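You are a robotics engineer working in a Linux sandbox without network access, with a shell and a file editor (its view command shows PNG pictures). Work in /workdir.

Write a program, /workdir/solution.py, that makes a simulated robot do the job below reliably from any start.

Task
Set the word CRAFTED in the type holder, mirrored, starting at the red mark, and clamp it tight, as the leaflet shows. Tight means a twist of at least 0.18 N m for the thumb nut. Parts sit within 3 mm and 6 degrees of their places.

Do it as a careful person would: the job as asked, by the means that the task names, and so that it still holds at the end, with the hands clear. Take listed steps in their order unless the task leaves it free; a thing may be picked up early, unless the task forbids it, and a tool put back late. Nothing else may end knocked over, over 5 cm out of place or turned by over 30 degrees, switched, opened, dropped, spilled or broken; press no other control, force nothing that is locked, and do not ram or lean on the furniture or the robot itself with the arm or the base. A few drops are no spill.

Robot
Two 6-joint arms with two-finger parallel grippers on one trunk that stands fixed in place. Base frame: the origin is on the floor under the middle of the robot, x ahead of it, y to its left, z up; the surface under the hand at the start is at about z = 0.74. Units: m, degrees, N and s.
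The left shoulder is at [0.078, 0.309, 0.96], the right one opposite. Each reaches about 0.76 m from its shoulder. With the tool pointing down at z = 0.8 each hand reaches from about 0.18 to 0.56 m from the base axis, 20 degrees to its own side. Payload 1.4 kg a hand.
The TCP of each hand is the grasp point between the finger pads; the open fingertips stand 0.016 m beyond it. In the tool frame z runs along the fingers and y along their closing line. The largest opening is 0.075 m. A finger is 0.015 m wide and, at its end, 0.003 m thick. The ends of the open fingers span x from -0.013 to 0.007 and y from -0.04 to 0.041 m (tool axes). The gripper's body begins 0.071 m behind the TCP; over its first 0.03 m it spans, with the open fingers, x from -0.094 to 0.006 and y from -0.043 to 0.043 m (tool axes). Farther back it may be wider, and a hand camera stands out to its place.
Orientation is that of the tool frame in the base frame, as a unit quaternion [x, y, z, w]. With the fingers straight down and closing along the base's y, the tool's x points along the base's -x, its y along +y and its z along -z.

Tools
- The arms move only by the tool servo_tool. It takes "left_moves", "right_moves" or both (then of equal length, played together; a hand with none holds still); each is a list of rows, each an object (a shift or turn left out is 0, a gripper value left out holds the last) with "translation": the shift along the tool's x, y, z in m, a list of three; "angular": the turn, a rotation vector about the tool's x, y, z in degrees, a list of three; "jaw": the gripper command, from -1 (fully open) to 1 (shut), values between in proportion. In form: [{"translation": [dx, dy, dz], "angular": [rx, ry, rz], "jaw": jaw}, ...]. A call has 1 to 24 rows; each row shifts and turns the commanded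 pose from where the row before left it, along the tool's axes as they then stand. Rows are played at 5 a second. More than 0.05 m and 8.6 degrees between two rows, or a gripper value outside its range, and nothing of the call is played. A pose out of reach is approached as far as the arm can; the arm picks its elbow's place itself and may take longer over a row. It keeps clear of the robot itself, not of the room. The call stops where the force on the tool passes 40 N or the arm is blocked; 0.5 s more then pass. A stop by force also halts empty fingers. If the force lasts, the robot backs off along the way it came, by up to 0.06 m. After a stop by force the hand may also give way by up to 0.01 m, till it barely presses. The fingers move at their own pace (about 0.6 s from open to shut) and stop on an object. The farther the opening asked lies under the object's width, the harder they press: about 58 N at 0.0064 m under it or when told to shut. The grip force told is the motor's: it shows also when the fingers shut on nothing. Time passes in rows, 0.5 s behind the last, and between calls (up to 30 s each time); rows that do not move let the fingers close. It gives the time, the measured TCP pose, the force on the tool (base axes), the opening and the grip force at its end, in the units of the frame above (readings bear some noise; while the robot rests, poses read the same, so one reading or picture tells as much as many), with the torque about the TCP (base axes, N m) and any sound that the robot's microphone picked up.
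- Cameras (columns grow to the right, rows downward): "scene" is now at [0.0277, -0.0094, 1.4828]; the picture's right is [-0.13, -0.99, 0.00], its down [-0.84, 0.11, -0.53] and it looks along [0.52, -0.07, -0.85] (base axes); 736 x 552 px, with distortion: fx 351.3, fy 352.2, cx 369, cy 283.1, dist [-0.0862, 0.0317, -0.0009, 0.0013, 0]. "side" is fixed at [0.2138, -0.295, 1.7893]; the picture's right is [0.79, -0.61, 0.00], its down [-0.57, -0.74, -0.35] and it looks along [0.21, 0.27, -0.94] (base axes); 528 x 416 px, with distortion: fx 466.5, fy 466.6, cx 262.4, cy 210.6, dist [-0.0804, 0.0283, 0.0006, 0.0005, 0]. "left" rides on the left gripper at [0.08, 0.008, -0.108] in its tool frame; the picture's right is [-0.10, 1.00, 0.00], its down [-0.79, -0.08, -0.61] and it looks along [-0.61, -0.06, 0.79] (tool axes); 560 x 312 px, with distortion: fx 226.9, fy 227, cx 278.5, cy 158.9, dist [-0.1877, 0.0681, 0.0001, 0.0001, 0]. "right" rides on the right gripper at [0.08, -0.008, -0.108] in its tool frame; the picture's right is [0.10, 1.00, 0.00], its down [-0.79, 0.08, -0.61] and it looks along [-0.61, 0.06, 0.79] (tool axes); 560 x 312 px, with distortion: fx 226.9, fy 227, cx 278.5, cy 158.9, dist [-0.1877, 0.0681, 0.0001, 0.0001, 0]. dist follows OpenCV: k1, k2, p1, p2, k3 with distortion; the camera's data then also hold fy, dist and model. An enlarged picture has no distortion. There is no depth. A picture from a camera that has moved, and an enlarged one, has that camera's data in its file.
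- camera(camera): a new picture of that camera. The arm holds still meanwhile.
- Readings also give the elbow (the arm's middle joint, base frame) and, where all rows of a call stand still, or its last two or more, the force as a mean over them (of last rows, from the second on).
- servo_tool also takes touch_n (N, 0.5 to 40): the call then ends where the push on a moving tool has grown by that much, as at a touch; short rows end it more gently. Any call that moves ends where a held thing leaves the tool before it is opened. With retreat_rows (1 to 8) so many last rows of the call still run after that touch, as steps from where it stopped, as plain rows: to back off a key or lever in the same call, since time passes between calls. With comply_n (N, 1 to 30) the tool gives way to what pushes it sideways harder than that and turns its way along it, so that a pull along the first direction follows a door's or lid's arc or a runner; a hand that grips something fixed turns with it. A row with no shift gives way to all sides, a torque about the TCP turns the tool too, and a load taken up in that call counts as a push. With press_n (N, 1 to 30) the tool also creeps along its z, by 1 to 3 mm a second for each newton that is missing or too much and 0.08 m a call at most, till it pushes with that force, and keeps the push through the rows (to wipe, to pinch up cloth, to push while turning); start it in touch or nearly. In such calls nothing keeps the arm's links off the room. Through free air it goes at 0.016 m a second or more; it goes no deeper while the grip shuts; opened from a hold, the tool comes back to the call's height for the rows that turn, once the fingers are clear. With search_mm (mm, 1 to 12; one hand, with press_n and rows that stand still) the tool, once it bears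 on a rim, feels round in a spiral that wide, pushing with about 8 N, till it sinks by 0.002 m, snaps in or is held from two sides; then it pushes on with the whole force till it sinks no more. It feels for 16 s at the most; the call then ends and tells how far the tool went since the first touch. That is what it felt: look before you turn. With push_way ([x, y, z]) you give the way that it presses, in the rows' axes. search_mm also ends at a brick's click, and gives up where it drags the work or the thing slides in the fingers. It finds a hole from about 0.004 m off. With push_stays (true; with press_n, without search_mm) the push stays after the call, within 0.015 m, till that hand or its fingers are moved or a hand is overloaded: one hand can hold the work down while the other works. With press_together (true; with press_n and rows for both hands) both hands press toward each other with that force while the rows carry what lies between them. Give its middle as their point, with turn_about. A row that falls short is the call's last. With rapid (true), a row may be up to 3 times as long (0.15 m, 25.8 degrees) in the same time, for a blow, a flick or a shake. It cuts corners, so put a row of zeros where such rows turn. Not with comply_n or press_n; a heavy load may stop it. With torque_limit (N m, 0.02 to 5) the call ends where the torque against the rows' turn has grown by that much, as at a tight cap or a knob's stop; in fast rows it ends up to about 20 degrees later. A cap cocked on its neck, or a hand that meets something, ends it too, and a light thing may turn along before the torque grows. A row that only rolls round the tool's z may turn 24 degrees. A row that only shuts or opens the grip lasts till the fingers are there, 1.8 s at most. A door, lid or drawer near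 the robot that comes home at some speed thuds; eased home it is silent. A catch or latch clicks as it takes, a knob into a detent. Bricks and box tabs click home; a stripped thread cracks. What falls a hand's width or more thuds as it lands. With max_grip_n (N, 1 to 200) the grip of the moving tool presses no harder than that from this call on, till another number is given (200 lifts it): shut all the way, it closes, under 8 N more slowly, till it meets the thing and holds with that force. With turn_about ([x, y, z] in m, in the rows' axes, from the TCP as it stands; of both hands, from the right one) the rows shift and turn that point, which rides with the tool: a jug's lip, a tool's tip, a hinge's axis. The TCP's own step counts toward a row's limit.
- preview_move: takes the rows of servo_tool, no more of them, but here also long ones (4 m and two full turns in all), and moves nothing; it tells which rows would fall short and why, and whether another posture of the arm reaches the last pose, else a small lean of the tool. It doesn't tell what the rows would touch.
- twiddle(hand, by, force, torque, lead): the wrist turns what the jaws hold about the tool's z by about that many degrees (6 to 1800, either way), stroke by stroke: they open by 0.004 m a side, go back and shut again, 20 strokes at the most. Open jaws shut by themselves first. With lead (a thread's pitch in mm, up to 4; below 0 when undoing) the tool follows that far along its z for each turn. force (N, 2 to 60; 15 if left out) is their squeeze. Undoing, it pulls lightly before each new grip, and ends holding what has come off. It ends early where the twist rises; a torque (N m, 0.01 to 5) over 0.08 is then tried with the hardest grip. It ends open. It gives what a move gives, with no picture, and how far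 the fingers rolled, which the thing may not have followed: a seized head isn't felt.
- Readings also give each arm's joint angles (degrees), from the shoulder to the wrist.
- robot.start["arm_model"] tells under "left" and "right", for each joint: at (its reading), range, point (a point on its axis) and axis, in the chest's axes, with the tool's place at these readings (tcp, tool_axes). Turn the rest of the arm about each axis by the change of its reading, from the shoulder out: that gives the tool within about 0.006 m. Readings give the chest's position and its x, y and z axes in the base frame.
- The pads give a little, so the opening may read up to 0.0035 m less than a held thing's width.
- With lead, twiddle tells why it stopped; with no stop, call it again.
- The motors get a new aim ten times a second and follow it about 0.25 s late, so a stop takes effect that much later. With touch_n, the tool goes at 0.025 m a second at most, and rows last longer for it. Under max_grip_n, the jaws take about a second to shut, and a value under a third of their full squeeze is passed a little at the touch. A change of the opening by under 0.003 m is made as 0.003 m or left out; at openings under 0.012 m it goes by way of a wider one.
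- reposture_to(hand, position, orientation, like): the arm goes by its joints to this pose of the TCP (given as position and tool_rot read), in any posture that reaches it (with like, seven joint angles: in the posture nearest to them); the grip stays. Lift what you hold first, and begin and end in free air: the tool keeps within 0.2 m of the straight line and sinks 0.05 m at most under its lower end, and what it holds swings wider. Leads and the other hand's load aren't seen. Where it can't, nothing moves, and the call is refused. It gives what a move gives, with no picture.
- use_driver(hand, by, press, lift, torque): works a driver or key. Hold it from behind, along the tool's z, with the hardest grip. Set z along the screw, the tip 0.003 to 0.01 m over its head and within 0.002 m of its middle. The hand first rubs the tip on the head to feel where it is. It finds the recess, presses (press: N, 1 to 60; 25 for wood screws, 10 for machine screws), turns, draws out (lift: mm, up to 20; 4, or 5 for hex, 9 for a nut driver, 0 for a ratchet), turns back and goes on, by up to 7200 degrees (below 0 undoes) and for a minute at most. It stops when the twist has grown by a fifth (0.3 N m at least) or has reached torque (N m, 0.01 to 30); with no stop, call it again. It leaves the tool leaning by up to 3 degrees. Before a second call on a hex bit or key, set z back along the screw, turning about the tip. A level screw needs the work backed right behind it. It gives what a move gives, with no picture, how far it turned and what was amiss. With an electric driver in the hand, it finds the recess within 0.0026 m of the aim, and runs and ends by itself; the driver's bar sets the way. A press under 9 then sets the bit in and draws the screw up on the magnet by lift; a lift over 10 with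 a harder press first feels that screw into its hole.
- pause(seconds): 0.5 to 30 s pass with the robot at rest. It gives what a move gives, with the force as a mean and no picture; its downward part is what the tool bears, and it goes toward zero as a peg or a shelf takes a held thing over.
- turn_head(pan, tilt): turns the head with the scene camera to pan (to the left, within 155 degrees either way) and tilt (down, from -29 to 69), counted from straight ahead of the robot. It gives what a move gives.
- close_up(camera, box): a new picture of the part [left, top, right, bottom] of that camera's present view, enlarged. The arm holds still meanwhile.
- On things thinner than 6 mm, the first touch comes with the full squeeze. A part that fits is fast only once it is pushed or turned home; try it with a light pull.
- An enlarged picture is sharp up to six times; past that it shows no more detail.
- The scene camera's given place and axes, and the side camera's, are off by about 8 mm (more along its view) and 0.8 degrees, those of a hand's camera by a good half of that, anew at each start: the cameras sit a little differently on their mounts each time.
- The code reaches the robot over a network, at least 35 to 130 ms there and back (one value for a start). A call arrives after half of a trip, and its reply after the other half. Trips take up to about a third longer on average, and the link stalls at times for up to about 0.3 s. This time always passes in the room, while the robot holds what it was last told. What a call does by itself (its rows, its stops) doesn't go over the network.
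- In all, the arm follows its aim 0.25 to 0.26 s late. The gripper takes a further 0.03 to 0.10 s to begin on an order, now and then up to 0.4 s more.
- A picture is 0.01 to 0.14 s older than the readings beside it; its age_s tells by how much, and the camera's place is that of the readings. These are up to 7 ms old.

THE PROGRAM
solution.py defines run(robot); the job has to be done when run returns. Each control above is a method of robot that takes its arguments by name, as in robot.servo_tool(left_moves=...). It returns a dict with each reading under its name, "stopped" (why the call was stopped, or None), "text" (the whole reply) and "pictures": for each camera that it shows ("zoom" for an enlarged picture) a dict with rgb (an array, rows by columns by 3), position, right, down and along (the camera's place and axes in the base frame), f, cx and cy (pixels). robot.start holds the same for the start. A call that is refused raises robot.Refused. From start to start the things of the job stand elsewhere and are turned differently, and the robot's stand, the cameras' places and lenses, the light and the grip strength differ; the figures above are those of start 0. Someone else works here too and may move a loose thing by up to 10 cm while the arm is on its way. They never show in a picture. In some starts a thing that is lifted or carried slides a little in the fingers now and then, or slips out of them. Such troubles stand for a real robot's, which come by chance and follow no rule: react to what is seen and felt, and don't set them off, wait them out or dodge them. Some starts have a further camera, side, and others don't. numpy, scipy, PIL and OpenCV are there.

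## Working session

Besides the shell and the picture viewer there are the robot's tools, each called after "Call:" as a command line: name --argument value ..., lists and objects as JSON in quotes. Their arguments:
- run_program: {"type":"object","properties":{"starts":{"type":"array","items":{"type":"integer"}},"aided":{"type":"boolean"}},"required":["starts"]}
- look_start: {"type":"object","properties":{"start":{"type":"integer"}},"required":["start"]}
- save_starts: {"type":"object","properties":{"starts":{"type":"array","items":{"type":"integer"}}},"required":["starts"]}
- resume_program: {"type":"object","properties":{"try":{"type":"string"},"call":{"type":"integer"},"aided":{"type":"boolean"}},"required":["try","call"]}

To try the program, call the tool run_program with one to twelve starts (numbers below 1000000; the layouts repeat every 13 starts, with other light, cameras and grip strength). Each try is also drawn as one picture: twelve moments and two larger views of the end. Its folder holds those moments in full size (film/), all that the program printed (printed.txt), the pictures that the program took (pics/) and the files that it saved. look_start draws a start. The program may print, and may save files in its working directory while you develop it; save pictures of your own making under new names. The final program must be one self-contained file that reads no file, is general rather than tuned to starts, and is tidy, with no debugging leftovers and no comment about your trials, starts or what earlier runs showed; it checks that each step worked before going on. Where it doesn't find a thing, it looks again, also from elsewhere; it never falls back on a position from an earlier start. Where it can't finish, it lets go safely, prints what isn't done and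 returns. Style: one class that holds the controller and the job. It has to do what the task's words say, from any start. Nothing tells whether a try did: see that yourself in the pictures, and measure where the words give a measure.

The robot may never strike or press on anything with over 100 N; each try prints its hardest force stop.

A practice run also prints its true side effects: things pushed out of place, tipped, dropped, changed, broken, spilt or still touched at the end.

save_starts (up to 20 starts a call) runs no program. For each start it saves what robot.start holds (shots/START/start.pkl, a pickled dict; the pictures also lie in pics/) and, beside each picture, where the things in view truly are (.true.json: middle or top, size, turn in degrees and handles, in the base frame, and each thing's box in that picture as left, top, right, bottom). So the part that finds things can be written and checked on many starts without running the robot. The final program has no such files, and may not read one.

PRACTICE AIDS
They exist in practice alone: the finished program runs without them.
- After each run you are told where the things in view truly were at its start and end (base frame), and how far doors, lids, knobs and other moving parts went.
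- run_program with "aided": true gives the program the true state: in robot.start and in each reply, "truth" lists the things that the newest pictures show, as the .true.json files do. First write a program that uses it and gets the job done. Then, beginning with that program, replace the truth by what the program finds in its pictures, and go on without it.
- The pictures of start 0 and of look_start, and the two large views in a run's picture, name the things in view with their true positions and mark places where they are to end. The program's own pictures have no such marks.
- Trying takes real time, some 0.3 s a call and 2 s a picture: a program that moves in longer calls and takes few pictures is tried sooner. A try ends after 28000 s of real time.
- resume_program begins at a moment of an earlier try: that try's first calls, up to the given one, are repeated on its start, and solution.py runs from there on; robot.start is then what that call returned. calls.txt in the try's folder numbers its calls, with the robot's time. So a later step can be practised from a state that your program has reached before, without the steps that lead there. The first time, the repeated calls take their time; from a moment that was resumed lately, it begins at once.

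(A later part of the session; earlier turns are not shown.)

```bash
cd /workdir && cat src/e_job.py
```

```text
# ---------------------------------------------------------------- the job

TRAVEL_HEIGHT = TABLE + 0.052
OVERVIEW = (0.5, 0.0, TABLE)
STAND = block("robot's stand", np.array([(-0.2, -0.42), (-0.2, 0.42), (0.2, 0.42), (0.2, -0.42)]), 0.135)
SWIVELS, TILTS = np.arange(0, 360, 15), np.arange(-40, 56, 5)
AWKWARD = 0.5 * ((TILTS - 15) / 35) ** 2
SPOTS = np.array([(x, y) for x in np.arange(0.29, 0.48, 0.03) for y in np.arange(-0.28, 0.29, 0.04)])
SPARE, NUT_ROOM = 0.005, 0.042
NUT_DOWN = PLATE_TOP + 2.3
TWIST = 0.3
TIGHTENING = (1, -1, 1)
PATIENCE = 10


@cache
def spot_tools():
    """The tool's poses on a piece that stands on the table, by spot, heading and tilt."""
    tools = np.array([[grip_pose((0, 0), yaw, tilt, TABLE + 0.012, TABLE + 0.027) for tilt in TILTS] for yaw in SWIVELS])
    return np.array([shifted(tools, [*spot, 0]) for spot in SPOTS])


@cache
def spot_penalties():
    """What those poses cost by their tilt; infinite where the hand would come near the robot's stand."""
    body = hand_points(26)[1]
    room = np.array([clearance(placed(tools, body), [STAND]) for tools in spot_tools()])
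    return np.where(room < 0.012, np.inf, AWKWARD)


def onward(efforts, ends):
    """The cost of going on from each spot and heading, given what each grip (arm, swivel, tilt) costs at its far end."""
    return np.min([(np.roll(efforts, -k, 2) + ends[:, None, None, k]).min((0, 3)) for k in range(len(SWIVELS))], 0) + 1.5


def setback(reason):
    """A step went wrong in a way that a new look at the table may mend."""
    raise InterruptedError(reason)


class Typesetter:
    """Sets the word in the holder and clamps it: look at the table, do the next thing that is missing, look again."""

    def __init__(self, robot):
        self.robot = robot
        self.reply = robot.start
        self.lenses = robot.start["pictures"]
        self.arms = [self.new_arm(name) for name in ARM_BASES]
        self.head = None
        self.overview = None
        self.holder = self.plate = self.plate_home = self.turning = None
        self.fixtures, self.boards, self.loose, self.row = [], [], [], []
        self.nuts, self.tight, self.nut_rests = {}, [], []
        self.plate_on = False
        self.detours = self.stalls = 0

    # ------------------------------------------------------------ readings and motion

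    def new_arm(self, name):
        base = np.add(ARM_BASES[name], [0, 0, self.reply["chest position"][2]])
        T = self.reading(name)
        q = ik(base, T)
        return Record(name=name, base=base, outward=np.sign(base[1]), read=q, slack=np.zeros(6), goal=q, aim=T, way=np.zeros(6), lag=LAG_ON.copy(),
                      error=np.zeros(15), doubt=ARM_DOUBT.copy(), looked_from=q, eye=inv(T) @ camera_pose(self.lenses[name]),
                      opening=0.075, held=None, hold=None, hold_known=False, refuge=None, parked=False, calibrated=False)

    def reading(self, name):
        return pose(self.reply[name + "_position"], Rotation.from_quat(self.reply[name + "_tool_rot"]).as_matrix())

    def call(self, control, **arguments):
        reply = getattr(self.robot, control)(**arguments)
        if "left_position" in reply:
            self.reply = reply
            for arm in self.arms:
                arm.read = ik(arm.base, self.reading(arm.name))
                arm.opening = reply[arm.name + "_gripper_width"]
        return reply

    def true_pose(self, arm, q):
        """Where the fingers are when the links stand at q, by what the hand's camera has shown so far."""
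        return nudged(shifted(fk(arm.base, q + arm.error[:6]), arm.error[6:9]), arm.error[9:])

    def tool(self, arm):
        return self.true_pose(arm, arm.read + arm.slack)

    def joints_for(self, arm, T):
        """The joint readings at which the fingers come to T, at the end of an exact move."""
        return ik(arm.base, shifted(nudged(T, -arm.error[9:]), -arm.error[6:9])) - arm.error[:6] + APPROACH * PLAY

    def play(self, arm, rows, **options):
        """Send rows to the robot. Gives the reason if the arm stopped early; the command then rests at the measured pose."""
        arm.parked = False
        for first in range(-(-len(rows) % 24), len(rows), 24):
            reply = self.call("servo_tool", **{arm.name + "_moves": rows[max(first, 0):first + 24]}, **options)
            stopped = reply["stopped"] or "fell short" * any("out of reach" in key for key in reply)
            if stopped:
                arm.goal, arm.aim, arm.way = arm.read, self.reading(arm.name), np.zeros(6)
                return stopped
        return None

    def follow(self, arm, path, jaw=None, **options):
        """Lead the joints along a path, each aimed ahead by its lag."""
        rows = []
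        for q in path:
            q = np.clip(q, *JOINT_RANGE)
            arm.way = np.where(np.abs(q - arm.goal) > 0.03, np.sign(q - arm.goal), arm.way)
            rows += rows_to(arm, fk(arm.base, q + arm.way * np.where(arm.way == APPROACH, arm.lag, LAG_BACK)))
            arm.slack, arm.goal = np.clip(arm.slack - (q - arm.goal), -PLAY, PLAY), q
        if jaw is not None:
            rows[0]["jaw"] = jaw
        return self.play(arm, rows, **options)

    def relax(self, arm):
        """Take the command back to where the hand is, so that it neither presses nor springs when the jaws open."""
        arm.goal, arm.way = arm.read, np.zeros(6)
        self.play(arm, rows_to(arm, self.reading(arm.name)))

    def aim_afresh(self, arm):
        """Set the robot's command outright to the arm's goal; rows only change it, and it is altered where they fall short."""
        T = fk(arm.base, arm.goal)
        with suppress(self.robot.Refused):
            self.call("reposture_to", hand=arm.name, position=T[:3, 3].tolist(), like=self.reply[arm.name + "_joint angles"],
                      orientation=Rotation.from_matrix(T[:3, :3]).as_quat().tolist())
            arm.aim, arm.way = T, np.zeros(6)

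    def move(self, arm, path, **options):
        if min(q[2] for q in path) < min(JOINT_RANGE[0, 2], arm.goal[2]) - 0.5:
            setback(f"the {arm.name} arm doesn't reach that far")
        if stopped := self.follow(arm, path, **options):
            setback(f"the {arm.name} arm {stopped}")

    def set_jaw(self, arm, opening, **options):
        self.call("servo_tool", **{arm.name + "_moves": [{"jaw": jaw_for(opening)}] * 7}, **options)

    def upwards(self, arm, rise, step=0.012):
        count = int(abs(rise) / step) + 1
        return [lifted(arm.base, arm.goal, rise * (i + 1) / count) for i in range(count)]

    def hand_cloud(self, arm):
        """Points of the hand and of what it holds, in the tool frame."""
        points = list(hand_points(round(arm.opening / MM)))
        if arm.held:
            points.append(apply(arm.hold, arm.held.form.corners))
        return np.concatenate(points)

    def travel(self, arm, q, jaw=None):
        """Go to joints q, or to straight above them, just high enough to pass over everything."""
        cloud = self.hand_cloud(arm)

        def lowest(joints):
            return apply(self.true_pose(arm, joints), cloud)[:, 2].min()

        def route(corners):
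            line = [p for a, b in zip(corners, corners[1:]) for p in between(a, b, int(np.max(np.abs(b - a) / [4, 5, 6, 7, 7, 7.5])) + 1)]
            heights = np.linspace(*np.maximum([lowest(arm.goal), lowest(q)], TRAVEL_HEIGHT), len(line) + 1)[1:]
            return [lifted(arm.base, p, height - lowest(p)) for p, height in zip(line, heights)]

        def room(path):
            return clearance(np.array([apply(self.true_pose(arm, p), cloud) for p in path]), self.fixtures + [STAND]).min()

        def drawn_in(joints):
            return joints + 0.5 * (np.r_[joints[0], 15, 95, 55, joints[4:]] - joints)

        path = route([arm.goal, q])
        if room(path) < 0.015:
            path = max(path, route([arm.goal, drawn_in(arm.goal), drawn_in(q), q]), key=room)
        rise = TRAVEL_HEIGHT - lowest(arm.goal)
        self.move(arm, (self.upwards(arm, rise) if rise > 0.002 else []) + path, jaw=jaw)

    def settle(self, arm, q, across=0.004, along=0.004):
        """Come down on joints q from just above, and again while the readings are off by too much across or along the way."""
        for attempt in range(6):
            height = fk(arm.base, arm.goal)[2, 3] - fk(arm.base, q)[2, 3]
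            path = self.upwards(arm, 0.036 - height) if height < 0.03 else []
            top, middle = lifted(arm.base, q, max(height, 0.036)) - APPROACH * BACK_OFF, lifted(arm.base, q, 0.021)
            self.move(arm, path + [top - APPROACH * 0.2, top] + between(top, middle, 5) + between(middle, q, 5))
            arm.lag = np.clip(arm.lag + 0.33 * APPROACH * (q - arm.read), LAG_ON - 1.2, LAG_ON + 1.2)
            miss = gap(fk(arm.base, q), fk(arm.base, arm.read)) / (1 + 0.1 * attempt)
            if np.linalg.norm(miss[:2]) < across and abs(miss[2]) < along:
                return

    def park(self, arm):
        if not arm.parked:
            self.travel(arm, np.array([40 * arm.outward, -5, 105, 73, 0, 0]))
            self.aim_afresh(arm)
            arm.parked = True

    def hover(self, arm, q, jaw=None):
        """With the other arm out of the way, come to rest above joints q. It ends with an exact move, so that a look from there holds."""
        for other in self.arms:
            if other is not arm:
                self.park(other)
        self.travel(arm, q, jaw)
        self.settle(arm, arm.goal, 0.008, 0.006)

    # ------------------------------------------------------------ pictures

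    def zoom(self, camera, eye, point, times):
        """A view of a camera at pose eye, enlarged around a point."""
        lens = self.lenses[camera]
        local = apply(inv(eye), point)
        xy = local[:2] / max(local[2], 0.02)
        xy /= max(1.0, np.linalg.norm(xy) / 1.3)
        r2 = xy @ xy
        pixel = np.array([lens["cx"], lens["cy"]]) + lens["f"] * xy * (1 + lens["dist"][0] * r2 + lens["dist"][1] * r2 * r2)
        size = np.array(lens["rgb"].shape[1::-1])
        half = size / times / 2
        pixel = np.clip(pixel, half, size - half)
        return view_of(self.call("close_up", camera=camera, box=np.r_[pixel - half, pixel + half].tolist())["pictures"]["zoom"], eye)

    def obstacles(self, without=None):
        items = [self.holder, self.plate, *self.row, *self.nuts.values(), *self.loose, *self.fixtures]
        items = [item for item in items if item and not (item.name == "unknown" and self.on_holder(item))]
        return [item for item in items if item is not without and all(item is not arm.held for arm in self.arms)]

    def mounted(self):
        """What sits in its place in the holder."""
        return [*self.row, *[self.plate] * self.plate_on, *self.nuts.values()]

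    def members(self, item):
        """The things that are measured as one with a thing: the holder goes with what sits still in it."""
        return [item] + [part for part in self.mounted() if item is self.holder and part is not self.turning]

    def assembly(self, item):
        return joined([(part.form, inv(item.T) @ part.T) for part in self.members(item)]) if item is self.holder else item.form

    def covers(self, arm, item):
        """What may hide parts of a thing from the hand's camera."""
        tool, skipped = self.tool(arm), self.fixtures + self.members(item)
        parts = [(other.form, other.T) for other in self.obstacles(item) if other not in skipped and apart(other.T, item.T) < 0.2]
        if arm.held and arm.held is not item:
            parts.append((arm.held.form, tool @ arm.hold))
        return parts + [(finger_shape(round(arm.opening / MM, 1)), tool)]

    def calibrate_eye(self, arm):
        """Find where the hand's camera really sits, from its view of the fingertips."""
        self.travel(arm, ik(arm.base, pose([0.36, 0.2 * arm.outward, TABLE + 0.13], hand_turn(0, -5))))
        sights = []
        for opening in (0.016, 0.04, 0.075):
            self.set_jaw(arm, opening + 0.001)
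            view = self.zoom(arm.name, arm.eye, [0, 0, 0.003], 3.2)
            sights.append((view, [(finger_shape(round(arm.opening / MM, 1)), pose())]))
        view, ((form, _),) = sights[-1]
        starts = [best_shift(view, form, pose(arm.eye[:3, 2] * depth * MM), (), 0.014)[1] for depth in range(-15, 16, 5)]
        fits = [refine(sights, T, pose(), spread_of(0.01, 0.2), reaches=(10, 8, 6, 6, 4, 4, 3, 2, 2)) for T in starts]
        best = max(fits, key=lambda result: result.support)
        if best.support < 0.4:
            setback(f"the {arm.name} camera doesn't show the fingertips clearly")
        arm.eye = inv(best.T) @ arm.eye

    def error_map(self, arm, item):
        """How a thing's seen pose shifts with each part of the arm's error."""
        lever = np.eye(6)
        lever[:3, 3:] = np.cross(item.T[:3, 3] - self.tool(arm)[:3, 3], np.eye(3))
        return lever @ np.hstack([jacobian(arm.base, arm.read + arm.error[:6]), np.eye(6)[:, :3], np.eye(6)])

    def glance(self, arm, point, times):
        """A new view of the hand's camera. What was known of the arm's error fades with the way it has come since the last."""
        keep = np.exp(-np.linalg.norm(arm.read - arm.looked_from) / 40)
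        fade = np.diag([1] * 9 + [keep] * 6)
        arm.error, arm.looked_from = fade @ arm.error, arm.read
        fresh = block_diag(np.eye(6) * 0.1 ** 2, np.eye(3) * 1e-7, (1 - keep ** 2) * LOCAL_DOUBT + spread_of(0.0008, 0.15))
        arm.doubt = fade @ arm.doubt @ fade + fresh
        return self.zoom(arm.name, self.tool(arm) @ arm.eye, point, times)

    def look(self, arm, item, reach, view):
        """Find a thing in a view of the hand's camera, and share what differs between the thing's pose and the arm's error."""
        view.T = self.tool(arm) @ arm.eye
        H = self.error_map(arm, item)
        spread = item.doubt + H @ arm.doubt @ H.T
        found = locate(view, self.assembly(item), item.T, 4 * spread, self.covers(arm, item), reach)
        if found.support < 0.42 or found.count < 40:
            return False
        seen = inv(view.T) @ found.T
        along = np.r_[unit(item.T[:3, 3] - view.T[:3, 3]), 0, 0, 0]
        noise = found.spread + spread_of(0.0001, 0.1) + np.outer(along, along) * 0.0005 ** 2
        miss = gap(item.T, found.T)
        own = item.doubt
        if miss @ np.linalg.solve(spread + noise, miss) > 40:
            own = own + spread_of([0.02, 0.02, 0.004], [3, 3, 20])
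        weight = np.linalg.inv(own + H @ arm.doubt @ H.T + noise)
        before = item.T
        for _ in range(3):
            miss = gap(item.T, self.tool(arm) @ arm.eye @ seen)
            arm.error = arm.error - arm.doubt @ H.T @ weight @ miss
            item.T = nudged(item.T, own @ weight @ miss)
        for part in self.mounted() * (item is self.holder):
            part.T = item.T @ inv(before) @ part.T
        arm.doubt = arm.doubt - arm.doubt @ H.T @ weight @ H @ arm.doubt
        return True

    def look_at_held(self, arm, view):
        """Measure how the held thing sits in the fingers. Once that is known, its distance is kept unless it has clearly slid."""
        tool, item = self.tool(arm), arm.held
        view.T, item.T = tool @ arm.eye, tool @ arm.hold
        axes, covers = block_diag(tool[:3, :3], tool[:3, :3]), self.covers(arm, item)
        free = axes @ spread_of([0.002, 0.0007, 0.002], [1.5, 5, 1.5]) @ axes.T
        found = locate(view, item.form, item.T, free, covers, 0.006, axis=tool[:3, 1])
        if arm.hold_known:
            along = np.r_[unit(item.T[:3, 3] - view.T[:3, 3]), 0, 0, 0]
            same = fit(view, item.form, item.T, spread_of(0.0002, 0.3) - np.outer(along, along) * 0.000199 ** 2, covers, reaches=(3, 2, 2))
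            found = found if found.support > same.support + 0.12 else same
        if found.support < 0.3:
            return False
        arm.hold, arm.hold_known = inv(tool) @ found.T, True
        return True

    def calibrate_arm(self, arm):
        """Learn the arm's joint offsets from the holder, seen from two postures."""
        towards = self.holder.T[:3, 3] - arm.base
        distance = min(np.linalg.norm(towards[:2]) - 0.06, 0.47)
        place = arm.base * [1, 1, 0] + turn("z", heading(towards)) @ [distance, 0, TABLE + 0.13]
        seen = 0
        for swivel, tilt in ((0, 18), (-35, 25), (30, 12), (0, 30)):
            self.hover(arm, self.joints_for(arm, pose(place, hand_turn(heading(towards) + swivel * arm.outward, tilt))))
            seen += self.look(arm, self.holder, 0.02 if seen else 0.05, self.glance(arm, middle_of(self.holder), 1.4))
            if seen == 2:
                return
        if not seen:
            setback(f"the {arm.name} camera doesn't find the holder")

    def calibrate(self, arm):
        if not arm.calibrated:
            self.calibrate_eye(arm)
            self.calibrate_arm(arm)
            self.park(arm)
            arm.calibrated = True
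```

```bash
cd /workdir && cat src/f_survey.py
```

```text
    # ------------------------------------------------------------ the survey of the table

    def head_view(self, point, times):
        return self.zoom("scene", self.head, point, times)

    def survey(self):
        """Park the arms and bring the list of things up to date; loose things that look unchanged are not examined again."""
        for arm in self.arms:
            self.park(arm)
        if self.holder is None:
            self.call("turn_head", pan=(0, 15, -15)[self.stalls % 3], tilt=56)
            self.head, self.overview = camera_pose(self.call("camera", camera="scene")["pictures"]["scene"]), None
        view = self.head_view(OVERVIEW, 1.3)
        sight = sight_of(view, lambda point: self.head_view(point, 5.8))
        changed, self.overview = differences(self.overview, view), view
        self.loose = [item for item in self.loose if item.support > 0.5 and not (changed & silhouette(view, item, 2)).any()]
        close = self.find_holder(sight)
        self.find_fixtures(sight)
        if self.plate is None or self.on_holder(self.plate) or (changed & silhouette(view, self.plate, 4)).any():
            self.find_plate(sight)
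        if self.plate is None and len(self.row) == len(ROW):
            self.read_plate(close)
        if len(self.row) < len(ROW) or self.plate and not self.on_holder(self.plate):
            self.read_row(close)
        self.read_studs(close)
        self.find_loose(sight)

    def find_fixtures(self, sight):
        """The leaflet, the duster and the boards."""
        view, seen, free = sight.view, sight.materials, sight.table & ~silhouette(sight.view, self.holder, 2)
        self.fixtures, self.boards = [], []
        solid = morph(morph((seen.grey | seen.red) & free & (seen.light > -0.15), cv2.MORPH_CLOSE, 15), cv2.MORPH_OPEN, 17)
        for pixels in blobs(solid, 3000):
            points = on_plane(view, pixels, TABLE)[:, :2]
            right, left = (points[np.argmin(points @ [1, s])] for s in (1, -1))
            along = unit(left - right)
            back = np.array([along[1], -along[0]])
            right, left = (right + along * extreme + back * ((points - right) @ back).min()
                           for extreme in (-0.008, (left - right) @ along + 0.008))
            self.fixtures.append(block("leaflet", [right, left, left + 0.2 * back, right + 0.2 * back], 0.25, 0.1 * back))
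            free &= ~silhouette(view, self.fixtures[-1], 1)
        for pixels in blobs(morph(morph(seen.brass & free, cv2.MORPH_CLOSE, 3), cv2.MORPH_OPEN, 9), 1500):
            cloth = filled(view, pixels, 4) & ~seen.green
            outline = cv2.convexHull(on_plane(view, np.argwhere(cloth)[:, ::-1], TABLE)[:, :2].astype(np.float32))[:, 0]
            self.fixtures.append(block("duster", outline.astype(float), 0.034))
            free &= ~morph(cloth, cv2.MORPH_DILATE, 5)
        for pixels in blobs(morph(morph(seen.wood & free, cv2.MORPH_OPEN, 3), cv2.MORPH_CLOSE, 5), 2000):
            self.boards.append(block("board", oblong(view, pixels, TABLE + BOARD / 2).corners, BOARD))
        self.fixtures += self.boards

    def ground(self, place):
        """The height of the table, the board or the holder at a place."""
        supports = [self.holder, *self.boards, *[self.plate] * self.plate_on]
        return max(TABLE, *(1 - cast(item.form, item.T, [place[0], place[1], 1], -UP[None])[0][0] for item in supports))

    def footing(self, view, point, height):
        """Where a thing rests if a spot at this height over its foot is seen in line with a point."""
        for level in TABLE + np.array([SLOT_FLOOR * MM, PLATE_TOP * MM, HOLDER_TOP * MM, BOARD, 0]):
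            place = on_plane(view, project(view, point), level + height) - height * UP
            if abs(self.ground(place) - level) < 0.002:
                break
        return place

    def on_holder(self, item, margin=0.01):
        x, y, _ = np.abs(apply(inv(self.holder.T), middle_of(item)))
        return x < HOLDER_END * MM + margin and y < 0.03 + margin

    def find_holder(self, sight):
        """Find the holder by its shape and its red mark. Gives a close view of it, whose pose is put right by it."""
        form, mark = holder_shape(), [0.053, -0.028, 0]
        marks = [on_plane(sight.view, pixels.mean(0), TABLE + 0.015) for pixels in blobs(sight.materials.red & sight.table, 20)]
        guesses = [flat([*bar.middle, TABLE], bar.yaw + half) for bar in dark_bars(sight, 0.19) for half in (0, 180)]
        guesses = [T for T in guesses if any(apart(apply(T, mark), point) < 0.025 for point in marks)]
        if self.holder:
            still = any(apart(apply(self.holder.T, mark), point) < 0.012 for point in marks)
            guesses.insert(0 if still else len(guesses), self.holder.T)
        for T in guesses:
            view = self.head_view(apply(T, [0, 0, 0.015]), 5.5)
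            covers = [(item.form, T @ inv(self.holder.T) @ item.T) for item in self.mounted()] if self.holder else ()
            found = locate(view, form, T, spread_of([0.015, 0.015, 0.0003 if self.holder else 0.015], [0.3, 0.3, 3]), covers, 0.02)
            if found.support > 0.35:
                break
        else:
            self.holder, self.plate, self.plate_on, self.row, self.nuts = None, None, False, [], {}
            setback("the holder is not to be seen")
        level = flat([*found.T[:2, 3], TABLE], yaw_of(found.T))
        view.T = level @ inv(found.T) @ view.T
        if self.holder is None:
            self.head = sight.view.T = view.T
        for part in self.mounted():
            part.T = level @ inv(self.holder.T) @ part.T
        self.holder = thing("holder", form, level, doubt=spread_of([0.0015, 0.0015, 0.0005], [0.15, 0.15, 0.8]))
        sight.close_views.append(view)
        return view

    def find_plate(self, sight):
        """Find the plate on its rails or elsewhere on the table; a part of it may lie on the holder."""
        form, self.plate, self.plate_on = plate_shape(), None, False
        for bar in dark_bars(sight, 0.06, [self.holder] + [item for item in self.fixtures if item.name == "leaflet"]):
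            hidden = turn("z", bar.yaw)[:2, 0] * max(PLATE_LENGTH - bar.length, 0) / 2
            middle = min(bar.middle + hidden, bar.middle - hidden, key=lambda place: apart(place, self.holder.T))
            T = flat([*middle, self.ground(middle) + RAILS * (self.ground(middle) > TABLE)], wrap(bar.yaw + 90, 180) - 90)
            view = sight.closer(T[:3, 3])
            sight.close_views.append(view)
            level = locate(view, form, T, spread_of([0.01, 0.01, 0.0001], [0.1, 0.1, 3]), (), 0.015)
            tilted = locate(view, form, T, spread_of([0.015, 0.015, 0.005], 4), (), 0.025) if level.support < 0.66 else level
            found = tilted if tilted.support > level.support + 0.05 else level
            self.note2("plate", round(bar.length, 3), round(level.support, 2), round(tilted.support, 2))
            if found.support > 0.5:
                self.plate = thing("plate", form, found.T, doubt=spread_of([0.002, 0.002, 0.003], [2, 2, 1]) * (1 if found is level else 3))
                self.plate_home = found.T if found is level or self.plate_home is None else self.plate_home
                return

    def read_plate(self, close):
        """Find the plate seated on the holder or lying askew on it."""
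        form, seat, covers = plate_shape(), self.holder.T @ pose([0, 0, PLATE_SEAT * MM]), [(item.form, item.T) for item in self.row]
        seated = fit(close, form, seat, spread_of(0.0003, 0.2), covers, reaches=(3, 2, 2))
        askew = [locate(close, form, nudged(seat, [0, 0, 0.016, 0, 0, np.radians(angle)]), spread_of([0.02, 0.02, 0.002], [3, 3, 4]), (), 0.04)
                 for angle in range(-12, 13, 6) if seated.support < 0.5]
        best = max([seated, *askew], key=lambda found: found.support + 0.1 * (found is seated))
        if best.support > 0.3:
            self.plate_on = best is seated
            self.plate = thing("plate", form, seat if self.plate_on else best.T, doubt=spread_of([0.004, 0.004, 0.006], [5, 3, 1]))

    def read_row(self, view):
        """The pieces that stand in their places in the slot. A new one counts only if it is pushed well up to the others."""
        holder, known, self.row = self.holder.T, len(self.row), []
        for name in ROW:
            form, T = piece_shape(name), holder @ packed(name)
            if name in GLYPHS:
                match = read_face(view, apply(T, [-0.001, 0, 0]), T[2, 3] + 0.03, 0.004, name)
                if match.name != name or match.score < 0.55 or abs(wrap(match.yaw - yaw_of(holder))) > 15:
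                    break
                T = flat([*match.place, T[2, 3]], yaw_of(holder))
            covers = [(self.holder.form, holder), (plate_shape(), holder @ pose([0, 0, PLATE_SEAT * MM]))]
            covers += [(item.form, item.T) for item in self.row[-1:]]
            found = fit(view, form, T, spread_of([0.003, 0.003, 0.0001], [0.3, 0.3, 3]), covers, 0.003 * (name == SPACER))
            x, y, _ = apply(inv(holder @ packed(name)), found.T[:3, 3])
            play = 0.003 if len(self.row) < known or name == SPACER else min(0.0016 + 0.0004 * (self.stalls - (name == WORD[-1])), 0.0026)
            self.note2("row", name, round(found.support, 2), round(x * 1e3, 1), round(y * 1e3, 1))
            if name == SPACER and (found.support < 0.5 or any(item.name == SPACER and item.sure for item in self.loose)):
                break
            if found.support < 0.35 or abs(y) > 0.0013 or abs(x) > play:
                break
            self.row.append(thing(name, form, holder @ packed(name) @ pose([x, 0, 0])))

    def read_studs(self, view):
        """The nuts that sit on the studs."""
        self.nuts = {}
        for side in (1, -1) * self.plate_on:
            fits = [fit(view, nut_shape(), self.holder.T @ pose([side * STUD_AT * MM, 0, z * MM]), spread_of([0.0002, 0.0002, 0.002], 0.3))
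                    for z in (PLATE_TOP, PLATE_TOP + 3, THREAD_START)]
            found = max(fits, key=lambda result: result.support)
            self.note2("stud", side, round(found.support, 2), round((found.T[2, 3] - TABLE) * 1e3, 1))
            if found.support > 0.45 and found.T[2, 3] < TABLE + (THREAD_START + 2) * MM:
                self.nuts[side] = thing("nut", nut_shape(), found.T, doubt=spread_of([0.0002, 0.0002, 0.002], 0.5))

    def unexplained(self, sight):
        """The part of a view where a loose thing may yet be found."""
        view, seen = sight.view, sight.materials
        holder = silhouette(view, self.holder, 2)
        free = sight.table & (~holder | seen.brass | (seen.light > np.median(np.r_[seen.light[holder], 0]) + 0.5))
        for item in [*self.row, *self.nuts.values(), *self.loose, *self.fixtures[:-len(self.boards) or None]]:
            free &= ~silhouette(view, item, 2)
        if self.plate and not self.plate_on:
            free &= ~silhouette(view, self.plate, 2) | morph(seen.brass, cv2.MORPH_OPEN, 4)
        for x in (-STUD_AT, STUD_AT):
            free &= ~filled(view, project(view, apply(self.holder.T, np.array(box(x - 3, x + 3, -3, 3, HOLDER_TOP, STUD_TOP)) * MM)), 2)
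        for arm in self.arms:
            fingers, body = (apply(self.tool(arm), points) for points in hand_points(round(arm.opening / MM)))
            for points in np.split(fingers, 2) + [body] * arm.parked:
                free &= ~filled(view, project(view, points), 6)
        return free

    def find_loose(self, sight):
        """Name the small brass and grey things that aren't known yet."""
        view, seen, free = sight.view, sight.materials, self.unexplained(sight)
        bare = ~np.any([silhouette(view, item, 4) for item in [self.holder, *self.boards]], 0)
        for mask, least, examine in ((seen.brass | seen.wood & bare, 1e-4, self.examine_brass), (seen.grey, 0.5e-4, self.examine_grey)):
            for _ in range(25):
                left = blobs(morph(mask & free, cv2.MORPH_OPEN, 2))
                if not left:
                    break
                centre = on_plane(view, left[0].mean(0), TABLE + 0.018)
                if len(left[0]) * (np.linalg.norm(centre - view.T[:3, 3]) / view.f) ** 2 < least:
                    break
                item = examine(close_view(sight, centre), centre, on_plane(view, left[0], TABLE + 0.018))
                if item and silhouette(view, item, 2)[tuple(left[0].astype(int).T[::-1])].mean() > 0.15:
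                    item.sure = item.stance == "upright" and item.support > 0.55 and not self.on_holder(item, 0.03)
                    free &= ~silhouette(view, item, 2)
                else:
                    outline = oblong(view, left[0], TABLE + 0.015).corners
                    item = block("unknown", outline + 0.002 * unit(outline - outline.mean(0) + 1e-4), 0.03)
                    free &= ~filled(view, left[0], 1)
                self.loose.append(item)

    def examine_brass(self, view, centre, points):
        """The letter that stands near centre, or else how a brass piece lies there."""
        level = TABLE + 0.033
        match = read_face(view, read_face(view, centre, level, min(np.abs(points - centre).max(), 0.03)).place, level, 0.008)
        if match.score > 0.52:
            form, foot = piece_shape(match.name), self.footing(view, [*match.place, level], 0.03)
            found = fit(view, form, flat(foot, match.yaw), spread_of([0.002, 0.002, 0.0002], [0.3, 0.3, 5]))
            if match.score + found.support > 1.22:
                return thing(match.name, form, found.T, support=max(match.score, found.support))
        return self.best_guess(view, centre, [("brass", piece_shape("brass"), stance) for stance in (*LYING, "head")], 0.4)

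    def examine_grey(self, view, centre, points):
        nut = self.best_guess(view, centre, kinds_of("nut")[:1], 0.35)
        if nut and nut.support > 0.55:
            return nut
        kinds = kinds_of("nut")[1:] if self.plate_on else kinds_of(SPACER)[:3]
        return self.best_guess(view, centre, kinds, nut.support + 0.1 if nut else 0.4) or nut

    def best_guess(self, view, centre, kinds, least, reach=0.008, spread=spread_of([0.003, 0.003, 0.0002], [0.5, 0.5, 8])):
        """Try each kind (name, shape, stance) at all yaws near a point; the best fit, if its support is enough."""
        guesses = []
        for name, form, stance in kinds:
            height = np.ptp(form.corners @ STANCES[stance][2])
            foot = self.footing(view, centre, 0.7 * height)
            for yaw in range(0, 1 if (name, stance) == ("nut", "upright") else 360, 15):
                score, T = best_shift(view, form, resting(form, STANCES[stance], foot, yaw), (), reach)
                T = resting(form, STANCES[stance], self.footing(view, middle_of(thing(name, form, T)), height / 2), yaw)
                guesses.append((score, thing(name, form, T, stance)))
        best = None
        for _, item in sorted(guesses, key=lambda guess: -guess[0])[:10]:
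            found = fit(view, item.form, item.T, spread, reaches=(5, 4, 3, 2, 2) if reach < 0.01 else (10, 8, 6, 5, 4, 3, 2, 2))
            if found.support > least:
                best, least, item.T, item.support = item, found.support, found.T, found.support
        return best

    def inspect(self, item, name):
        """Look at a doubtful thing from close by, to tell whether it is the one named and how it rests."""
        centre = middle_of(item)
        tools = np.array([pose(centre + 0.035 * UP, hand_turn(yaw, tilt)) for yaw in SWIVELS for tilt in (0, 10, 20, 30, 40, 50)])
        tools[:, :3, 3] += 0.02 * tools[:, :3, 0] - 0.02 * tools[:, :3, 2]
        costs = np.array([self.reach_cost(arm, tools) for arm in self.arms]) + self.tightness(tools, 0.075, None)
        costs += np.abs(tools[:, 2, 0]) + np.cos(np.arange(len(tools)) * (1 + self.stalls)) * 0.2 * self.stalls
        a, k = np.unravel_index(costs.argmin(), costs.shape)
        found = None
        if np.isfinite(costs[a, k]):
            self.hover(self.arms[a], self.joints_for(self.arms[a], tools[k]), jaw=-1)
            view = self.glance(self.arms[a], centre, 2.2)
            found = self.best_guess(view, centre, kinds_of(name), 0.45, 0.016, spread_of([0.006, 0.006, 0.005], [12, 12, 10]))
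        if found is None:
            item.name, item.tried = "unknown", item.tried + [name]
            return
        if name in GLYPHS and found.stance == "upright":
            face = apply(found.T, [0, 0, 0.03])
            match = read_face(view, face, face[2], 0.004)
            found.name, found.form = match.name, piece_shape(match.name)
            found.T = found.T @ flat((0, 0, 0), 90 * round((match.yaw - yaw_of(found.T)) / 90))
        found.sure, found.doubt = True, spread_of([0.0015, 0.0015, 0.0015], 3)
        self.loose = [other for other in self.loose if other is not item] + [found]

    def look_around(self):
        """Look over the table with the hands' cameras, for what the head doesn't show."""
        for arm in self.arms:
            for swing in (-35, -5, 25):
                self.hover(arm, np.array([swing * arm.outward, 20, 75, 55, 0, 0]), jaw=-1)
                ahead = self.tool(arm) @ arm.eye @ [0, 0, 0.2, 1]
                sight = sight_of(self.glance(arm, ahead[:3], 1.2), lambda point: self.glance(arm, point, 2.5))
                if self.plate is None:
                    self.find_plate(sight)
                self.find_loose(sight)

    def find(self, name, near):
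        """The loose thing of this name that is nearest to a place; doubtful things are inspected until one is sure."""
        for looked_around in (False, True):
            alike = [name] + ["brass"] * (name in GLYPHS) + ["unknown"] + [SPACER, "nut"] * (name not in GLYPHS and looked_around)
            while candidates := [item for item in self.loose if item.name in alike and name not in item.tried]:
                item = min(candidates, key=lambda c: alike.index(c.name) + apart(middle_of(c), near) - self.on_holder(c) / 2)
                if item.sure and item.name in alike[:1] + ["brass"]:
                    return item
                if item.sure:
                    item.tried = item.tried + [name]
                else:
                    self.inspect(item, name)
            if not looked_around:
                self.look_around()
        self.overview = None
        return setback(f"the {name} is not to be seen")

    def find_nut(self, near):
        """A nut looks the same from both faces, so which is its top is told by how it was last put down there."""
        nut = self.find("nut", near)
        last = next((T for T in self.nut_rests if apart(T, nut.T) < (0.1 if nut.stance == "side" else 0.03)), nut.T)
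        if last[:3, 2] @ nut.T[:3, 2] < -0.5:
            nut.T, nut.stance = nut.T @ NUT_OVER, nut.stance.replace("upright", "head")
        return nut
```

```bash
cd /workdir && cat src/g_plan.py
```

```text
    # ------------------------------------------------------------ planning

    def tightness(self, tools, opening, item, grace=0.0):
        """A cost for each of some tool poses that grows as the hand nears other things, and is infinite where it would touch them."""
        fingers, body = (placed(tools, points) for points in hand_points(round(opening / MM)))
        others = self.obstacles(item) + [STAND]
        room = np.minimum(clearance(fingers, others), np.minimum(clearance(body, others), body[..., 2].min(1) - TABLE) - 0.005)
        return np.where((room < 0.001 - grace) | (fingers[..., 2].min(1) < TABLE - grace), np.inf, 2 * np.maximum(1 - room / 0.008, 0) ** 2)

    def reach_cost(self, arm, tools):
        nominal = tools.copy()
        nominal[..., :3, 3] -= arm.error[6:9]
        return strain(ik(arm.base, nominal) - arm.error[:6])

    def grip_costs(self, item, swivels, spare, without):
        """What it costs each arm to have its hand on a thing, by swivel and tilt. When the work stalls, tighter places are tried."""
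        costs, grace = np.full((len(self.arms), len(SWIVELS), len(TILTS)), np.inf), np.clip(self.stalls - 3, 0, 3) * MM
        for k in np.flatnonzero(np.isin(SWIVELS, swivels)):
            tools = np.array([grip_on(item, SWIVELS[k], tilt) for tilt in TILTS])
            costs[:, k] = [self.reach_cost(arm, tools) + AWKWARD for arm in self.arms]
            able = np.isfinite(costs[:, k]).any(0)
            costs[:, k, able] += self.tightness(tools[able], width_across(item, tools[0])[1] + 2 * spare, without, grace)
        return costs

    def spot_costs(self, arm, item):
        """How hard it is for an arm to work on a thing on the table, by spot, heading and tilt."""
        others = self.obstacles(item)
        near, far = (clearance(np.array([ring(*spot, TABLE + 0.003, radius, 12) for spot in SPOTS]), others) for radius in (0.02, 0.065))
        return self.reach_cost(arm, spot_tools()) + spot_penalties() + np.where(near < 0.02, np.inf, 1 - far / 0.03)[:, None, None]

    def plan(self, item, goal, wanted):
        """The next move that brings a thing towards its goal: straight there, or first to a free spot, turned or set upright."""
        swivels = SWIVELS if item.name == "nut" else (0, 180)
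        turns = swivels if item.name in ("nut", SPACER) else (0,)
        ends = self.grip_costs(thing(item.name, item.form, goal), swivels, 0.0, item)
        ends[..., TILTS > STRETCHED] = np.inf
        twins = np.array([np.roll(ends, -int(angle / 15), 1) for angle in turns])
        picks = self.grip_costs(item, SWIVELS, SPARE, item)
        if not is_round(item):
            picks += np.array([0, 3, 4, np.inf])[np.abs(wrap(SWIVELS, 90)).astype(int) // 15, None]
        direct = picks + twins
        twin, a, k, j = np.unravel_index(direct.argmin(), direct.shape)
        limit = direct.min() if wanted and lean_of(item.T) < 8 else np.inf
        detour = self.plan_detour(item, picks, twins.min(0), limit - 2 * self.detours)
        if detour or not np.isfinite(limit):
            return detour
        item.T = item.T @ flat((0, 0, 0), -turns[twin])
        return Record(arm=self.arms[a], grip=inv(item.T) @ grip_on(item, (SWIVELS[k] + turns[twin]) % 360, TILTS[j]), rest=None)

    def plan_detour(self, item, picks, ends, limit):
        """The best move to a free spot, if it and what must follow cost less than limit.

        An option holds the grips' costs, the tilt at which each is put down, the cost of going on from each spot and
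        bearing, and by how many swivels the hand's heading leads that bearing. What doesn't stand is tipped by a quarter turn.
        """
        efforts = np.array([self.spot_costs(arm, item) for arm in self.arms])
        then, squared = onward(efforts, ends), (np.arange(len(SWIVELS)) + 3) // 6 * 6
        options = [(picks, TILTS, then, squared)]
        if item.stance != "upright":
            then = np.minimum(then, then.min() + 4)
            then = np.roll(then + np.roll(then, 12, 1), 6 * (item.stance == "front"), 1) / 2
            if item.stance == "head":
                then = np.minimum(efforts[..., 0], np.roll(efforts[..., TILTS == STRETCHED][..., 0], 12, 2)).min(0)
            swing, allowed = (98, 20) if item.stance == "front" else (90, 12)
            options, rightings = [], np.full_like(picks, np.inf)
            for k, sign in ((0, 1), (12, -1)):
                tilts = np.clip(np.round((TILTS + sign * swing) / 5).astype(int) * 5, -35, 45)
                lean = np.abs(TILTS + sign * swing - tilts)
                extra = np.full(picks.shape[1:], np.inf)
                extra[... if is_round(item) else k] = np.where(lean > allowed, np.inf, 1.5 * (lean / allowed) ** 2)
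                options.append((picks + extra, tilts, then, np.full_like(squared, k)))
                rest = (efforts + np.roll(then, k, 1)[..., None]).min((1, 2))[:, np.searchsorted(TILTS, tilts)]
                rightings = np.minimum(rightings, extra + rest[:, None])
            options.append((picks, TILTS, onward(efforts, rightings), squared))
        best = None
        for takes, tilts, then, leads in options:
            a, k, j = np.nonzero(np.isfinite(takes))
            yaw = (leads[k, None] + np.arange(len(SWIVELS))) % len(SWIVELS)
            total = takes[a, k, j][:, None, None] + efforts[a[:, None], :, yaw, np.searchsorted(TILTS, tilts[j])[:, None]] + then.T
            for index in np.argsort(total, None)[:1500]:
                n, y, spot = np.unravel_index(index, total.shape)
                if total[n, y, spot] >= limit:
                    break
                pick = grip_on(item, SWIVELS[k[n]], TILTS[j[n]])
                hold = hold_on(item, pick)
                tool = set_down_pose(item.form, hold, SPOTS[spot], SWIVELS[yaw[n, y]], tilts[j[n]])
                cost = total[n, y, spot] + self.tightness(tool[None], width_across(item, pick)[1] + 2 * SPARE, item)[0]
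                if cost < limit:
                    best, limit = Record(arm=self.arms[a[n]], grip=inv(item.T) @ pick, rest=tool @ hold), cost
        return best

    def plan_plate(self, plate, goal):
        """The move of the plate to its goal. Far away it is taken with a cant, which it may lose in the fingers."""
        ways = np.array(list(product((0, 180), TILTS[TILTS >= 0], (0, -3, 3, -6, 6))))
        picks, squares = (np.array([plate_grip(plate, *way) for way in ways * [1, 1, k]]) for k in (1, 0))
        width = width_across(plate, squares[0])[1]
        awkward = ((ways[:, 1] - 15) / 35) ** 2 + (ways[:, 2] / 6) ** 2 + self.tightness(picks, width + 2 * SPARE, plate)
        best, least = None, np.inf
        for arm, half in product(self.arms, (0, 180)):
            turned = plate.T @ flat((0, 0, 0), half)
            ends = [shifted(goal, 0.004 * UP) @ inv(turned) @ tools for tools in (picks, squares)]
            costs = awkward + self.reach_cost(arm, picks) + np.mean([self.reach_cost(arm, tools) for tools in ends], 0)
            costs += self.tightness(ends[0], width, plate)
            if costs.min() < least:
                best, least = Record(arm=arm, turned=turned, grip=inv(turned) @ picks[costs.argmin()], rest=None), costs.min()
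        if best:
            plate.T = best.turned
        return best

    def refuge(self, arm, item):
        """Where the thing just taken can be put down if its move fails: back where it was, unless that is on the holder."""
        if not self.on_holder(item):
            return item.T
        if item.name == "plate":
            return self.plate_home @ flat((0, 0, 0), 180 * (self.plate_home[:3, 0] @ item.T[:3, 0] < 0))
        tilt = np.abs(TILTS - np.degrees(np.arcsin(-self.tool(arm)[2, 0]))).argmin()
        efforts = self.spot_costs(arm, item)[..., tilt]
        spot, yaw = np.unravel_index(efforts.argmin(), efforts.shape)
        return set_down_pose(item.form, arm.hold, SPOTS[spot], SWIVELS[yaw], TILTS[tilt]) @ arm.hold

    def plan_strokes(self, nut):
        """The arm, tilt and headings of the widest stroke that turns a nut on its stud."""
        best = None
        for arm in self.arms:
            yaws = heading(nut.T[:3, 3] - arm.base) + np.arange(90, -91, -5)
            for tilt in range(10, 41, 5):
                tools = np.array([self.stroke_pose(nut, yaw, tilt) for yaw in yaws])
                cost = self.reach_cost(arm, tools) + 0.5 * self.tightness(tools, NUT_ROOM, nut)
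                for limit in (0.2, 0.5, 1, 2):
                    for run in np.split(np.arange(len(yaws)), np.flatnonzero(np.diff(cost < limit)) + 1):
                        merit = len(run) - 0.2 * abs(tilt - 15) - 20 * limit
                        if len(run) > 8 and cost[run[0]] < limit and (best is None or merit > best.merit):
                            best = Record(arm=arm, nut=nut, tilt=tilt, first=yaws[run[0]], last=yaws[run[-1]], merit=merit)
        return best

    def stroke_pose(self, nut, yaw, tilt):
        return grip_pose(nut.T[:3, 3], yaw, tilt, nut.T[2, 3] + 0.004, nut.T[2, 3] + NUT_HEIGHT * MM)
```

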